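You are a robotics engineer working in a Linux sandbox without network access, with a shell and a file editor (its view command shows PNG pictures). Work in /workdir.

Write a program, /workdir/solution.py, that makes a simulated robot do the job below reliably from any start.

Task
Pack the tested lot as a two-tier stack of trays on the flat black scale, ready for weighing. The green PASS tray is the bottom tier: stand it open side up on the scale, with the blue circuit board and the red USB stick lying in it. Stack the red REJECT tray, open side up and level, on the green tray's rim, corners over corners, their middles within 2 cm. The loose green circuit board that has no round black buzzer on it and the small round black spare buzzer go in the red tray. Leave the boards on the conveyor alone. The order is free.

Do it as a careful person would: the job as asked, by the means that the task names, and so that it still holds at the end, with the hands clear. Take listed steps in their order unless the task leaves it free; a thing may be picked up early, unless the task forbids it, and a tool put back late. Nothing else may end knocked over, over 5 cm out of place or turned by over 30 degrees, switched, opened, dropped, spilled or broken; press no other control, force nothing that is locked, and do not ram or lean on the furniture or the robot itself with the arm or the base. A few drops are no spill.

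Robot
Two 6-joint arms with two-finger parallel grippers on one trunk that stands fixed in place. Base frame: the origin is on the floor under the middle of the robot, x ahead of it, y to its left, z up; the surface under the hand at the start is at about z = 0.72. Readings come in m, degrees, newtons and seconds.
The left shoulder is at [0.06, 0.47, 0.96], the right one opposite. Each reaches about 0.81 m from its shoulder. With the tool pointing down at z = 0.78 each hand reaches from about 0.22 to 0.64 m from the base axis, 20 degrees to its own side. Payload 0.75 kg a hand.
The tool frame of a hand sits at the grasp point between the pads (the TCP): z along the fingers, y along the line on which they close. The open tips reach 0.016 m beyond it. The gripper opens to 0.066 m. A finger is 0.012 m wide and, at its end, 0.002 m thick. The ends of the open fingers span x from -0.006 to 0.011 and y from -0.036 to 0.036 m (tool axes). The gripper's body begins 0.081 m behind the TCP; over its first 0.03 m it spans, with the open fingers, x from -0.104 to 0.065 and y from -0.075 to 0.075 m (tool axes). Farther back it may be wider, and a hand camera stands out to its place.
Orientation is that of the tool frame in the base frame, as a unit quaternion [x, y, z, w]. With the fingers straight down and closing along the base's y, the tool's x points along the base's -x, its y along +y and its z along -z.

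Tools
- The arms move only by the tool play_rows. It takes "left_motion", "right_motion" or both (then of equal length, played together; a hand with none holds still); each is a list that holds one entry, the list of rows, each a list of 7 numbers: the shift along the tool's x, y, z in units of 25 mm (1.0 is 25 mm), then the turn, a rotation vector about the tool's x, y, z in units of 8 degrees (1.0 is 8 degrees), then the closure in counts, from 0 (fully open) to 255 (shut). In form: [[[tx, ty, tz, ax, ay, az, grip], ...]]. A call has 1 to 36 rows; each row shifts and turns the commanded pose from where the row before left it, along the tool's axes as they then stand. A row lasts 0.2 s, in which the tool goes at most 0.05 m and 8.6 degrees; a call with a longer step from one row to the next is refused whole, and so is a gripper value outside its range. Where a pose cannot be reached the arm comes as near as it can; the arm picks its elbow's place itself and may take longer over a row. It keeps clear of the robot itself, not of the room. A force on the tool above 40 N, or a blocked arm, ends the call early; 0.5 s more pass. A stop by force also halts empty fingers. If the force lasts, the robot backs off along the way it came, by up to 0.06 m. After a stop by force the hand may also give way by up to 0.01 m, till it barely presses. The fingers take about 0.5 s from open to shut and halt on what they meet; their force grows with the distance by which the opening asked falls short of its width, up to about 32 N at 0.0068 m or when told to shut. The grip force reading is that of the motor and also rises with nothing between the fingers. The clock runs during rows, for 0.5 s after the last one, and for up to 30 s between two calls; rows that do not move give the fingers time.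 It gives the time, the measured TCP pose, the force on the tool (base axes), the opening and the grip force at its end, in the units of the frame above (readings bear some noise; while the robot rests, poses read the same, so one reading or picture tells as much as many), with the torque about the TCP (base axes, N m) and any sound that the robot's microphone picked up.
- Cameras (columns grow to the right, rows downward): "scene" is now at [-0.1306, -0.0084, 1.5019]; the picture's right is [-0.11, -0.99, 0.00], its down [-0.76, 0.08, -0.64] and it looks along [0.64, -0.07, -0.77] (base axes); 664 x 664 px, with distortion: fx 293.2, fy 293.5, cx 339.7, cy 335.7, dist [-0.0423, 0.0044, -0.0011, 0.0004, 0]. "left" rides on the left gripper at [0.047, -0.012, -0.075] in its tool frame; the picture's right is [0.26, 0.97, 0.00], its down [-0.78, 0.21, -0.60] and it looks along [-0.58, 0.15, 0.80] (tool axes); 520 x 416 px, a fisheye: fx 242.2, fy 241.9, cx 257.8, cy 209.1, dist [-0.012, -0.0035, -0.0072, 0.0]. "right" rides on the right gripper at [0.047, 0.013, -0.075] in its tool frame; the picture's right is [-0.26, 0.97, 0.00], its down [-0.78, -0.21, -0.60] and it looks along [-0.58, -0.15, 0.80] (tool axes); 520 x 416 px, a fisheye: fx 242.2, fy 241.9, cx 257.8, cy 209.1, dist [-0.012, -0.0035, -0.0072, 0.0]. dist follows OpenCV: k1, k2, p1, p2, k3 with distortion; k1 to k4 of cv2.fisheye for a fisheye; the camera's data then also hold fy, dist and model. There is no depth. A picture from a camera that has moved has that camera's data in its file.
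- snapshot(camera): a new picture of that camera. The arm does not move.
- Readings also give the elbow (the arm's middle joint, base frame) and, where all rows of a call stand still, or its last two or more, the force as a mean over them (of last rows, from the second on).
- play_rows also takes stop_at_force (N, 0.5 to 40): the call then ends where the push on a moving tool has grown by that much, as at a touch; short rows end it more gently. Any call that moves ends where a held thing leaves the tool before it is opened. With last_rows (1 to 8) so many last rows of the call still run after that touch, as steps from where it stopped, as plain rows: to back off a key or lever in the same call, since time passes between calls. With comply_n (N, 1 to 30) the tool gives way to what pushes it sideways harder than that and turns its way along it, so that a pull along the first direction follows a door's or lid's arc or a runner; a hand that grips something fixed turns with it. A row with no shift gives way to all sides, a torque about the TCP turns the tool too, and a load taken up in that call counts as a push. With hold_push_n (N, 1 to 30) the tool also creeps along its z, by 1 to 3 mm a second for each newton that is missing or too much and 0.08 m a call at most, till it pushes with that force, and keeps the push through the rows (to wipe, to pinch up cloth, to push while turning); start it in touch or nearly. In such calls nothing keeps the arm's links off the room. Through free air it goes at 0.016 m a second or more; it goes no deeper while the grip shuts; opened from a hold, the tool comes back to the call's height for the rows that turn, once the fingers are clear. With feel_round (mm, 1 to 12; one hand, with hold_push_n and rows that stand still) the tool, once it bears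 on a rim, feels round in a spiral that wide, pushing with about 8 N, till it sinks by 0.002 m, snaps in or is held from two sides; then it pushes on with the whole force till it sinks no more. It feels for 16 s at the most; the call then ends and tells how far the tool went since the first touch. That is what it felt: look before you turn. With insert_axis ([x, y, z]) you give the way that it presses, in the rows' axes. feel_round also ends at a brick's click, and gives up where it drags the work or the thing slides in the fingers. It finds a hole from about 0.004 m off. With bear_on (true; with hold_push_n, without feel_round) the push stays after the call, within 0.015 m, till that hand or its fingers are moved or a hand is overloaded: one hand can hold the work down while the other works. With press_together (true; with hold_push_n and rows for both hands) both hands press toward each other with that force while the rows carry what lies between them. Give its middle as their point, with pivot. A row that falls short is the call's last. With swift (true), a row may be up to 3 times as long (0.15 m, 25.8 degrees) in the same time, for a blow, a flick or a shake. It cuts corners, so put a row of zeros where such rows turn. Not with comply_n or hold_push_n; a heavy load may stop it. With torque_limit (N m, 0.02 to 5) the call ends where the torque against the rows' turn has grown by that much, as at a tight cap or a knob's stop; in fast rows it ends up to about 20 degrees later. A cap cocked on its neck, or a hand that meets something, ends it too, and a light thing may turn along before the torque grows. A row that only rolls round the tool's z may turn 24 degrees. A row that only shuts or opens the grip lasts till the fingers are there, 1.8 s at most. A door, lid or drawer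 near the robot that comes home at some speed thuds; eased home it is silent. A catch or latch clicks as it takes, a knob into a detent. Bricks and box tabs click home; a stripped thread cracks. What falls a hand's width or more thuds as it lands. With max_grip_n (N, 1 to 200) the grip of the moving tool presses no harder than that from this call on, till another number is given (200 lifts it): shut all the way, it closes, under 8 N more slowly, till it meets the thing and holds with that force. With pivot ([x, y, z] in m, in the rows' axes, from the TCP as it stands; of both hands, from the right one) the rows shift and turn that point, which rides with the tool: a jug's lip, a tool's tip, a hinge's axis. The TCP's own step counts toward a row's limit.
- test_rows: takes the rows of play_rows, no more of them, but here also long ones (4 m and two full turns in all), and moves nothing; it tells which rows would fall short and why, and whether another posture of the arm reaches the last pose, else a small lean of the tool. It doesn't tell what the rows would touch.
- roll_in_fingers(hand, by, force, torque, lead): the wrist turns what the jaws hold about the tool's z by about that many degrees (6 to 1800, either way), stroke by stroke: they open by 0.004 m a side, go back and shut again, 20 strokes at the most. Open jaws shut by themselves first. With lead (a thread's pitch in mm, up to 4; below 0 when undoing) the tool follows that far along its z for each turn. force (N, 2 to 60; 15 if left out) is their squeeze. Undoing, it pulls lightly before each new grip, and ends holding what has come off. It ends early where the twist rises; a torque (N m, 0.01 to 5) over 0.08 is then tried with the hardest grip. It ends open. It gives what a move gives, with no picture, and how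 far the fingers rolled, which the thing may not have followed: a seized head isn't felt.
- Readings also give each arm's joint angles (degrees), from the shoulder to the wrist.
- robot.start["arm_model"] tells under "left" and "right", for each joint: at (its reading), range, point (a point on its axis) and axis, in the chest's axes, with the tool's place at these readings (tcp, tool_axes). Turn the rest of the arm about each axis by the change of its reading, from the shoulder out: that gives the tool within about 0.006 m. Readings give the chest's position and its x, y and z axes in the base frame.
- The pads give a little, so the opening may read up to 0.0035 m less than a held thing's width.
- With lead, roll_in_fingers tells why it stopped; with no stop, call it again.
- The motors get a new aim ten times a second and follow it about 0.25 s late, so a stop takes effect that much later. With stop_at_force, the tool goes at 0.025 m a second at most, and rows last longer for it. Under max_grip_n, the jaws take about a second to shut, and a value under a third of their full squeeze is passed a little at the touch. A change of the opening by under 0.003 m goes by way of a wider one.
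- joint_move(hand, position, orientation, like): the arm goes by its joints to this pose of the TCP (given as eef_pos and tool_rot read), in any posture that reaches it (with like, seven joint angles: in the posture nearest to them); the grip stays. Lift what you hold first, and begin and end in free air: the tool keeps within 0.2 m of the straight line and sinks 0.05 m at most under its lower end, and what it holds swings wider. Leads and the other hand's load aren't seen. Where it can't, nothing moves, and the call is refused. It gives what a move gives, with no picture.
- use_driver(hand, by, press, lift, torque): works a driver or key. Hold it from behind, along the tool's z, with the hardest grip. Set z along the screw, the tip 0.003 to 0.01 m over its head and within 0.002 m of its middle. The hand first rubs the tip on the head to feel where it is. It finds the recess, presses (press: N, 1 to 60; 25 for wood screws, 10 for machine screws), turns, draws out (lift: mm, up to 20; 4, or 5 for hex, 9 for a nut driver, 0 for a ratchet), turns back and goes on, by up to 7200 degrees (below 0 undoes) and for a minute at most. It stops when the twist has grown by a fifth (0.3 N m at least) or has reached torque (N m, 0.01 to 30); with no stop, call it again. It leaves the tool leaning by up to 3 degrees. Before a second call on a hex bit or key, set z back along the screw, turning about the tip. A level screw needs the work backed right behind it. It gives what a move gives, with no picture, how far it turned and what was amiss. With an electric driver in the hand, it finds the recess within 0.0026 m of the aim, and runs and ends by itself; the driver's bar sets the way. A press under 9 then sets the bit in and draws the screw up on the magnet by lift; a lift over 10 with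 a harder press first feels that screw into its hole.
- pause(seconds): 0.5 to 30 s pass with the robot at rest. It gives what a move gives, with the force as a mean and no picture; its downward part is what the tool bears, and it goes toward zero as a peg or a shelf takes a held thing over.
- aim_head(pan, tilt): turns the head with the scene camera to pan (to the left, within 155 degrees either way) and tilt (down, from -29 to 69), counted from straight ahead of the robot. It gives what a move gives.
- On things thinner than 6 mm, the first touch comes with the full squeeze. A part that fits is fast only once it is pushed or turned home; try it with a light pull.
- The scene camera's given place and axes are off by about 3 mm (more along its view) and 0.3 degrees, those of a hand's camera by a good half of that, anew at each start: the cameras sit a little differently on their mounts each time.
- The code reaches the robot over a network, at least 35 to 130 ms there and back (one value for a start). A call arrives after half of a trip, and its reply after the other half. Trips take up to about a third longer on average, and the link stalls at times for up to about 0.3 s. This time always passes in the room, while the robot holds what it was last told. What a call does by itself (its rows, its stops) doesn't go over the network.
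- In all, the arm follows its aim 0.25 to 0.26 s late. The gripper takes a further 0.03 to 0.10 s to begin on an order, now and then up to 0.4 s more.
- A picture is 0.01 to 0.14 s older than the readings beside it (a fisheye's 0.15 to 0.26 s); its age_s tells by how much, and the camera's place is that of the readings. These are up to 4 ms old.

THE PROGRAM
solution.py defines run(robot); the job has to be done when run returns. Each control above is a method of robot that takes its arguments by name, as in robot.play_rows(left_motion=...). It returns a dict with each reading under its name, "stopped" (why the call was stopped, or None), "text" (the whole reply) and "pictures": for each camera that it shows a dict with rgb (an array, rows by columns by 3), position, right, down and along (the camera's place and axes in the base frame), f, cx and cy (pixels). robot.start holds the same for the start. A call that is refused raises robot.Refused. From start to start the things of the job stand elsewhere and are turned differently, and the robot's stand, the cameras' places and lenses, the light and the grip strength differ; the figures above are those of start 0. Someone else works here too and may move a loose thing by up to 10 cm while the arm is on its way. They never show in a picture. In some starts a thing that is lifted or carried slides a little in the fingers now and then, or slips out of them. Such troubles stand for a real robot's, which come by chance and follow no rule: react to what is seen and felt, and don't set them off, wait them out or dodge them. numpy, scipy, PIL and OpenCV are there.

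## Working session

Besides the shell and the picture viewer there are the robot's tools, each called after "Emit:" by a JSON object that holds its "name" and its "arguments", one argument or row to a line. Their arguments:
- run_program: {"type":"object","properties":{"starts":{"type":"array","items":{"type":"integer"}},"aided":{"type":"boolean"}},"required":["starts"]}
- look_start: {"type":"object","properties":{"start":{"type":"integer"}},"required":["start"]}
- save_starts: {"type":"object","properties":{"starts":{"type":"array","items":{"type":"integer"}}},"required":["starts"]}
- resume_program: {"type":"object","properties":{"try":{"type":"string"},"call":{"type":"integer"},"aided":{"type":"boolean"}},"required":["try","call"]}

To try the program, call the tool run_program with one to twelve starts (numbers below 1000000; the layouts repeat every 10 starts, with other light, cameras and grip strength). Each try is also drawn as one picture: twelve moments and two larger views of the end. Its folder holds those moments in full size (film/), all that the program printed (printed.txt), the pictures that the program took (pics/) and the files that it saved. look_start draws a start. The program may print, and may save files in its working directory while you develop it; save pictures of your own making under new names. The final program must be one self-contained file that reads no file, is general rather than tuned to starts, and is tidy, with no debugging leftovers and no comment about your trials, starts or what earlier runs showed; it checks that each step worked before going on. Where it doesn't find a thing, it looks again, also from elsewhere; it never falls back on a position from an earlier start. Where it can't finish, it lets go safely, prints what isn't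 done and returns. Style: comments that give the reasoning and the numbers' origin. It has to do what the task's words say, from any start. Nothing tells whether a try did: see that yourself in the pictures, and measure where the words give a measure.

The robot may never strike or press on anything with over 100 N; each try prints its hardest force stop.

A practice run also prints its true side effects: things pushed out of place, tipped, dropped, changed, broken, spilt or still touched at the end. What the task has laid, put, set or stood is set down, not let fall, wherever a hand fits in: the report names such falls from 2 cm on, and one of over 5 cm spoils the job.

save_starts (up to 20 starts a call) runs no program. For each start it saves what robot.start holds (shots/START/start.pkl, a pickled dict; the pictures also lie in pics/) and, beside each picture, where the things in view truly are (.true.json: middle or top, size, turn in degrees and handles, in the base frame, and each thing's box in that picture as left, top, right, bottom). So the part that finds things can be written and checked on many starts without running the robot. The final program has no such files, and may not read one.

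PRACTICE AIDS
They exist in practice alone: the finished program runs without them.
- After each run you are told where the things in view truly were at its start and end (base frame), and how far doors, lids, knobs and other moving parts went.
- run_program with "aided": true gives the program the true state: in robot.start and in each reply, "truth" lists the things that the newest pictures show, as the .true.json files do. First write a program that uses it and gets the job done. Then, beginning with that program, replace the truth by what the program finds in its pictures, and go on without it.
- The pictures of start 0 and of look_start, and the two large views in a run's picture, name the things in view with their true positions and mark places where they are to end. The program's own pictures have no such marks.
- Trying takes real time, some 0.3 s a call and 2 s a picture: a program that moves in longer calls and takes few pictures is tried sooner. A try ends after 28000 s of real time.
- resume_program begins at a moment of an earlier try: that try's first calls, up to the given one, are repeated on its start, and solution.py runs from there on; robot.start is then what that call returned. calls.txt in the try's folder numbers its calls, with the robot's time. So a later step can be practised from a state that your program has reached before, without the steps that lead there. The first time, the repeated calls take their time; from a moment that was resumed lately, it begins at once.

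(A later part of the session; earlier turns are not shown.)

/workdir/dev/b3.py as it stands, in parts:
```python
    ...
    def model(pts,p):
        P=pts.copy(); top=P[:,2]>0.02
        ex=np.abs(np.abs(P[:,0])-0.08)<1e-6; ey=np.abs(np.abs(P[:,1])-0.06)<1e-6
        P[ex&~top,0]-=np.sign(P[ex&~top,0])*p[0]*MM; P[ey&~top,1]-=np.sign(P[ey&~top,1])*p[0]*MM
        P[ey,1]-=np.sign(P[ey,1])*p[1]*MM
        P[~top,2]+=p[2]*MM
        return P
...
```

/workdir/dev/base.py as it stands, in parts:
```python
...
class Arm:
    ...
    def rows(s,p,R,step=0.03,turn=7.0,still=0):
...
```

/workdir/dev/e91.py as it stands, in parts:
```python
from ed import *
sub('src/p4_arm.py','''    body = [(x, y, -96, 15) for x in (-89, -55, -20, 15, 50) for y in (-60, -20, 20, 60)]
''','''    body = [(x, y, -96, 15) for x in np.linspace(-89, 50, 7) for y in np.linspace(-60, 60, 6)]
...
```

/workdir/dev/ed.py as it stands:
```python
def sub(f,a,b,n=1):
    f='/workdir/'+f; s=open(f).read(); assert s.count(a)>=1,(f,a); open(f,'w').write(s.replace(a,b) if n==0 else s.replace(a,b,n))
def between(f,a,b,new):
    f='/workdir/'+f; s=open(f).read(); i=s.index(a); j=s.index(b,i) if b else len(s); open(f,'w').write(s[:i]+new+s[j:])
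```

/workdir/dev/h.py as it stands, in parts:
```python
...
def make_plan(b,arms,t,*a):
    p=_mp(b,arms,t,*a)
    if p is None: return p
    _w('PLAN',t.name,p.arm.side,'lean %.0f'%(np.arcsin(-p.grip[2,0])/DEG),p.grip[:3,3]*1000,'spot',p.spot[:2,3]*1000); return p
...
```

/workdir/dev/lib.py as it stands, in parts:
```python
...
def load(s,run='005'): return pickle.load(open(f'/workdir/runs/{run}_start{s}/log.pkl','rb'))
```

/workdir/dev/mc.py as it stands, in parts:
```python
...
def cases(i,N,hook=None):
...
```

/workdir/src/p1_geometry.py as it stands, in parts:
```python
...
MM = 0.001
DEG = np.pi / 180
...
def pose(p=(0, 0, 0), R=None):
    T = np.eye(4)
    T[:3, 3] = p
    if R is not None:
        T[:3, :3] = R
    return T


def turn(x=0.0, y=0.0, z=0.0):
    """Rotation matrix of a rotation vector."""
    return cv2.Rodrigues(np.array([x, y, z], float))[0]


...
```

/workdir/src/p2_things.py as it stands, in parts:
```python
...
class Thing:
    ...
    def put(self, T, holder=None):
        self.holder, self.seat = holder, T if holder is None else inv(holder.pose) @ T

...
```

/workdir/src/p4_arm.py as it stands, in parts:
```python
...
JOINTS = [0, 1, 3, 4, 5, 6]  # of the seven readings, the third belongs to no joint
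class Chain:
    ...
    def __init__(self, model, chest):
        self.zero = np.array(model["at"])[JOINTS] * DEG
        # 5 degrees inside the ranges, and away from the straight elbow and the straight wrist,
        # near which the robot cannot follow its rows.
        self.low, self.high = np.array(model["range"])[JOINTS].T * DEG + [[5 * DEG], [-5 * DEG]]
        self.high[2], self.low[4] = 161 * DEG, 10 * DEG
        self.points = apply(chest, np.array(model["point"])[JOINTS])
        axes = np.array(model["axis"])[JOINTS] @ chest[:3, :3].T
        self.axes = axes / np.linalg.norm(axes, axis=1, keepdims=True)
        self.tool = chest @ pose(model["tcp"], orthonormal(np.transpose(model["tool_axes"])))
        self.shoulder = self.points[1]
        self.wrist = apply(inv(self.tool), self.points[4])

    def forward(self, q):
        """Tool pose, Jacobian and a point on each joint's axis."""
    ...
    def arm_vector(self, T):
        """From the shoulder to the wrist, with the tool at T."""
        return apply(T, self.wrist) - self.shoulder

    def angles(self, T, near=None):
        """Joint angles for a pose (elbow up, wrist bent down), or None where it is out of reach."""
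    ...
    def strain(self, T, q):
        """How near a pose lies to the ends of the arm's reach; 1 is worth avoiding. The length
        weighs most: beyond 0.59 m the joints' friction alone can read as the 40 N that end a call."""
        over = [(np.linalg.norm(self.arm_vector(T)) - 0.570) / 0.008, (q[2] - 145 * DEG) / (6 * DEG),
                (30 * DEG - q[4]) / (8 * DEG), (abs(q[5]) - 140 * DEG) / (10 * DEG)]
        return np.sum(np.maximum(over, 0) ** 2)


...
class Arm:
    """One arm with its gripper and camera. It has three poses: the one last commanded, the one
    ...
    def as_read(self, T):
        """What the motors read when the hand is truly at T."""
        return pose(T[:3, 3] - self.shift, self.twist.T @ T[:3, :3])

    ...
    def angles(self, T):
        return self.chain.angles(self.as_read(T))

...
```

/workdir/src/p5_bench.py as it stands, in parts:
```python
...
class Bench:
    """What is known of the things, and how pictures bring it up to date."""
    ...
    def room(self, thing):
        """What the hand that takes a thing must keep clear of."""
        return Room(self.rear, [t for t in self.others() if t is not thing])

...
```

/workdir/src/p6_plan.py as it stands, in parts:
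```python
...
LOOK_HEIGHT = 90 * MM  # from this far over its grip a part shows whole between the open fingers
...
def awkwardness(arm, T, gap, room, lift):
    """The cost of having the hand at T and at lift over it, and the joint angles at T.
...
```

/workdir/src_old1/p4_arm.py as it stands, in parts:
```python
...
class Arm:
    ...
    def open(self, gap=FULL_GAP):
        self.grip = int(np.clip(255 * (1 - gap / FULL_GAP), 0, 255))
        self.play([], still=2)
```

Emit:
{"name": "run_program", "arguments": {
  "starts": [41111,11,164],
  "aided": true
}}

```text
start 41111: the program ran to its end; ended at 440 s after 262 calls; force stops 0; side effects: none; picture: runs/049_start41111/film.png
truly, at the start (base frame, m): pass tray middle [0.354, 0.275, 0.737], turned -91.0 degrees; kitchen scale pan top [0.428, 0.056, 0.738], turned -90.0 degrees; circuit board middle [0.486, 0.192, 0.727], turned 86.0 degrees; pass tray top [0.354, 0.275, 0.723], turned -91.0 degrees; usb stick middle [0.46, -0.325, 0.724], turned -70.0 degrees; reject tray middle [0.35, -0.175, 0.737], turned -90.0 degrees; circuit board without a buzzer middle [0.341, 0.479, 0.726], turned 156.0 degrees; reject tray top [0.35, -0.175, 0.723], turned -90.0 degrees; spare buzzer middle [0.465, -0.251, 0.725], turned -47.0 degrees; kitchen scale tare button middle [0.324, 0.001, 0.739], slid to -0.0 (shut 0.0, open 0.002); kitchen scale middle [0.41, 0.056, 0.729], turned -90.0 degrees; black stop button middle [0.6, 0.33, 0.779], slid to -0.0 (shut 0.0, open 0.005); green start button middle [0.6, 0.39, 0.779], slid to -0.0 (shut 0.0, open 0.005); station selector middle [0.6, 0.455, 0.784], turned to 60.0 degrees (shut 0.0, open 120.0); red emergency stop middle [0.695, 0.335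, 0.799], slid to 0.0 (shut 0.0, open 0.008); speed dial middle [0.6, 0.525, 0.784], turned to 60.0 degrees (shut 0.0, open 120.0)
truly, at the end (base frame, m): pass tray middle [0.354, 0.275, 0.737], turned -91.0 degrees; kitchen scale pan top [0.428, 0.056, 0.738], turned -90.0 degrees; circuit board middle [0.486, 0.192, 0.727], turned 86.0 degrees; pass tray top [0.354, 0.275, 0.723], turned -91.0 degrees; usb stick middle [0.46, -0.325, 0.724], turned -70.0 degrees; reject tray middle [0.35, -0.175, 0.737], turned -90.0 degrees; circuit board without a buzzer middle [0.341, 0.479, 0.726], turned 156.0 degrees; reject tray top [0.35, -0.175, 0.723], turned -90.0 degrees; spare buzzer middle [0.476, -0.276, 0.725], turned -49.0 degrees; right switch lead middle [0.774, -0.233, 0.853]; kitchen scale tare button middle [0.324, 0.001, 0.739], slid to -0.0 (shut 0.0, open 0.002); right cylinder cable middle [0.782, -0.191, 0.851]; kitchen scale middle [0.41, 0.056, 0.729], turned -90.0 degrees; station selector middle [0.6, 0.455, 0.784], turned to 60.0 degrees (shut 0.0, open 120.0); green start button middle [0.6, 0.39, 0.779], slid to -0.0 (shut 0.0, open 0.005); speed dial middle [0.6, 0.525, 0.784], turned to 60.0 degrees (shut 0.0, open 120.0)
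truly, parts that move: kitchen scale tare button slides from 0 (shut) to 2 (open) mm: -0 at the start, -0 to -0 on the way, -0 at the end; black stop button slides from 0 (shut) to 5 (open) mm: -0 at the start, -0 to -0 on the way, -0 at the end; green start button slides from 0 (shut) to 5 (open) mm: -0 at the start, -0 to -0 on the way, -0 at the end; station selector turns from 0 (shut) to 120 (open) degrees: 60 at the start, 60 to 60 on the way, 60 at the end; red emergency stop slides from 0 (shut) to 8 (open) mm: 0 at the start, 0 to 0 on the way, 0 at the end; speed dial turns from 0 (shut) to 120 (open) degrees: 60 at the start, 60 to 60 on the way, 60 at the end; direction switch turns from 0 (shut) to 90 (open) degrees: 90 at the start, 90 to 90 on the way, 90 at the end; main switch turns from 0 (shut) to 90 (open) degrees: 90 at the start, 90 to 90 on the way, 90 at the end
Not done: putting the buzzer in the red tray.
Not done: putting the green tray on the scale.
Not done: putting the USB stick in the green tray.
Not done: putting the blue board in the green tray.
Not done: putting the red tray on the green tray.
Not done: putting the green board in the red tray.

start 11: the program ran to its end; ended at 464 s after 265 calls; force stops 0; side effects: none; picture: runs/049_start11/film.png
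truly, at the start (base frame, m): pass tray middle [0.354, 0.275, 0.737], turned -91.0 degrees; kitchen scale pan top [0.428, 0.056, 0.738], turned -90.0 degrees; circuit board middle [0.486, 0.192, 0.727], turned 86.0 degrees; pass tray top [0.354, 0.275, 0.723], turned -91.0 degrees; usb stick middle [0.46, -0.325, 0.724], turned -70.0 degrees; reject tray middle [0.35, -0.175, 0.737], turned -90.0 degrees; circuit board without a buzzer middle [0.341, 0.479, 0.726], turned 156.0 degrees; reject tray top [0.35, -0.175, 0.723], turned -90.0 degrees; spare buzzer middle [0.465, -0.251, 0.725], turned -47.0 degrees; kitchen scale tare button middle [0.324, 0.001, 0.739], slid to -0.0 (shut 0.0, open 0.002); kitchen scale middle [0.41, 0.056, 0.729], turned -90.0 degrees; black stop button middle [0.6, 0.33, 0.779], slid to -0.0 (shut 0.0, open 0.005); green start button middle [0.6, 0.39, 0.779], slid to -0.0 (shut 0.0, open 0.005); station selector middle [0.6, 0.455, 0.784], turned to 60.0 degrees (shut 0.0, open 120.0); red emergency stop middle [0.695, 0.335, 0.799], slid to 0.0 (shut 0.0, open 0.008); speed dial middle [0.6, 0.525, 0.784], turned to 60.0 degrees (shut 0.0, open 120.0)
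truly, at the end (base frame, m): pass tray middle [0.354, 0.275, 0.737], turned -91.0 degrees; kitchen scale pan top [0.428, 0.056, 0.738], turned -90.0 degrees; circuit board middle [0.486, 0.192, 0.727], turned 86.0 degrees; pass tray top [0.354, 0.275, 0.723], turned -91.0 degrees; usb stick middle [0.46, -0.325, 0.724], turned -70.0 degrees; reject tray middle [0.35, -0.175, 0.737], turned -90.0 degrees; circuit board without a buzzer middle [0.341, 0.479, 0.726], turned 156.0 degrees; reject tray top [0.35, -0.175, 0.723], turned -90.0 degrees; spare buzzer middle [0.475, -0.185, 0.725], turned -48.0 degrees; kitchen scale tare button middle [0.324, 0.001, 0.739], slid to -0.0 (shut 0.0, open 0.002); kitchen scale middle [0.41, 0.056, 0.729], turned -90.0 degrees; right switch lead middle [0.774, -0.233, 0.853]; right cylinder cable middle [0.782, -0.191, 0.851]; right fibre loop middle [0.79, -0.29, 0.829]; number five board carrier middle [0.63, 0.106, 0.733], turned 0.0 degrees; right amplifier lead middle [0.786, -0.057, 0.814]
truly, parts that move: kitchen scale tare button slides from 0 (shut) to 2 (open) mm: -0 at the start, -0 to -0 on the way, -0 at the end; black stop button slides from 0 (shut) to 5 (open) mm: -0 at the start, -0 to -0 on the way, -0 at the end; green start button slides from 0 (shut) to 5 (open) mm: -0 at the start, -0 to -0 on the way, -0 at the end; station selector turns from 0 (shut) to 120 (open) degrees: 60 at the start, 60 to 60 on the way, 60 at the end; red emergency stop slides from 0 (shut) to 8 (open) mm: 0 at the start, 0 to 0 on the way, 0 at the end; speed dial turns from 0 (shut) to 120 (open) degrees: 60 at the start, 60 to 60 on the way, 60 at the end; direction switch turns from 0 (shut) to 90 (open) degrees: 90 at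 the start, 90 to 90 on the way, 90 at the end; main switch turns from 0 (shut) to 90 (open) degrees: 90 at the start, 90 to 90 on the way, 90 at the end
Not done: putting the buzzer in the red tray.
Not done: putting the green tray on the scale.
Not done: putting the USB stick in the green tray.
Not done: putting the blue board in the green tray.
Not done: putting the red tray on the green tray.
Not done: putting the green board in the red tray.

start 164: the program ran to its end; ended at 442 s after 256 calls; force stops 1, the hardest at 40 N; side effects: none; picture: runs/049_start164/film.png
truly, at the start (base frame, m): pass tray middle [0.38, 0.154, 0.737], turned -90.0 degrees; kitchen scale pan top [0.428, -0.046, 0.738], turned -90.0 degrees; circuit board middle [0.495, 0.171, 0.727], turned 0.0 degrees; pass tray top [0.38, 0.154, 0.723], turned -90.0 degrees; usb stick middle [0.571, -0.342, 0.724], turned 155.0 degrees; reject tray middle [0.36, -0.314, 0.737], turned -90.0 degrees; circuit board without a buzzer middle [0.414, 0.321, 0.726], turned 144.0 degrees; reject tray top [0.36, -0.314, 0.723], turned -90.0 degrees; spare buzzer middle [0.55, -0.109, 0.725], turned -87.0 degrees; kitchen scale tare button middle [0.324, -0.101, 0.739], slid to -0.0 (shut 0.0, open 0.002); kitchen scale middle [0.41, -0.046, 0.729], turned -90.0 degrees; black stop button middle [0.6, 0.33, 0.779], slid to -0.0 (shut 0.0, open 0.005); green start button middle [0.6, 0.39, 0.779], slid to -0.0 (shut 0.0, open 0.005); red emergency stop middle [0.695, 0.335, 0.799], slid to 0.0 (shut 0.0, open 0.008); station selector middle [0.6, 0.455, 0.784], turned to 60.0 degrees (shut 0.0, open 120.0); number five board carrier middle [0.63, 0.004, 0.733], turned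 0.0 degrees
truly, at the end (base frame, m): pass tray middle [0.38, 0.154, 0.737], turned -90.0 degrees; kitchen scale pan top [0.428, -0.046, 0.738], turned -90.0 degrees; circuit board middle [0.495, 0.171, 0.727], turned 0.0 degrees; pass tray top [0.38, 0.154, 0.723], turned -90.0 degrees; usb stick middle [0.571, -0.342, 0.724], turned 155.0 degrees; reject tray middle [0.36, -0.314, 0.737], turned -90.0 degrees; circuit board without a buzzer middle [0.414, 0.321, 0.726], turned 144.0 degrees; reject tray top [0.36, -0.314, 0.723], turned -90.0 degrees; spare buzzer middle [0.552, -0.108, 0.725], turned -85.0 degrees; kitchen scale middle [0.41, -0.046, 0.729], turned -90.0 degrees; number five board carrier middle [0.63, 0.004, 0.733], turned 0.0 degrees; kitchen scale tare button middle [0.324, -0.101, 0.739], slid to -0.0 (shut 0.0, open 0.002); right amplifier lead middle [0.786, -0.057, 0.814]; right cylinder cable middle [0.782, -0.191, 0.851]; right switch lead middle [0.774, -0.233, 0.853]; right fibre loop middle [0.79, -0.29, 0.829]
truly, parts that move: kitchen scale tare button slides from 0 (shut) to 2 (open) mm: -0 at the start, -0 to -0 on the way, -0 at the end; black stop button slides from 0 (shut) to 5 (open) mm: -0 at the start, -0 to -0 on the way, -0 at the end; green start button slides from 0 (shut) to 5 (open) mm: -0 at the start, -0 to -0 on the way, -0 at the end; red emergency stop slides from 0 (shut) to 8 (open) mm: 0 at the start, 0 to 0 on the way, 0 at the end; station selector turns from 0 (shut) to 120 (open) degrees: 60 at the start, 60 to 60 on the way, 60 at the end; speed dial turns from 0 (shut) to 120 (open) degrees: 60 at the start, 60 to 60 on the way, 60 at the end; direction switch turns from 0 (shut) to 90 (open)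 degrees: 90 at the start, 90 to 90 on the way, 90 at the end; right near clamp jaw slides from 0 (shut) to 60 (open) mm: 0.3 at the start, 0.3 to 0.3 on the way, 0.3 at the end
Not done: putting the buzzer in the red tray.
Not done: putting the green tray on the scale.
Not done: putting the USB stick in the green tray.
Not done: putting the blue board in the green tray.
Not done: putting the red tray on the green tray.
Not done: putting the green board in the red tray.
```

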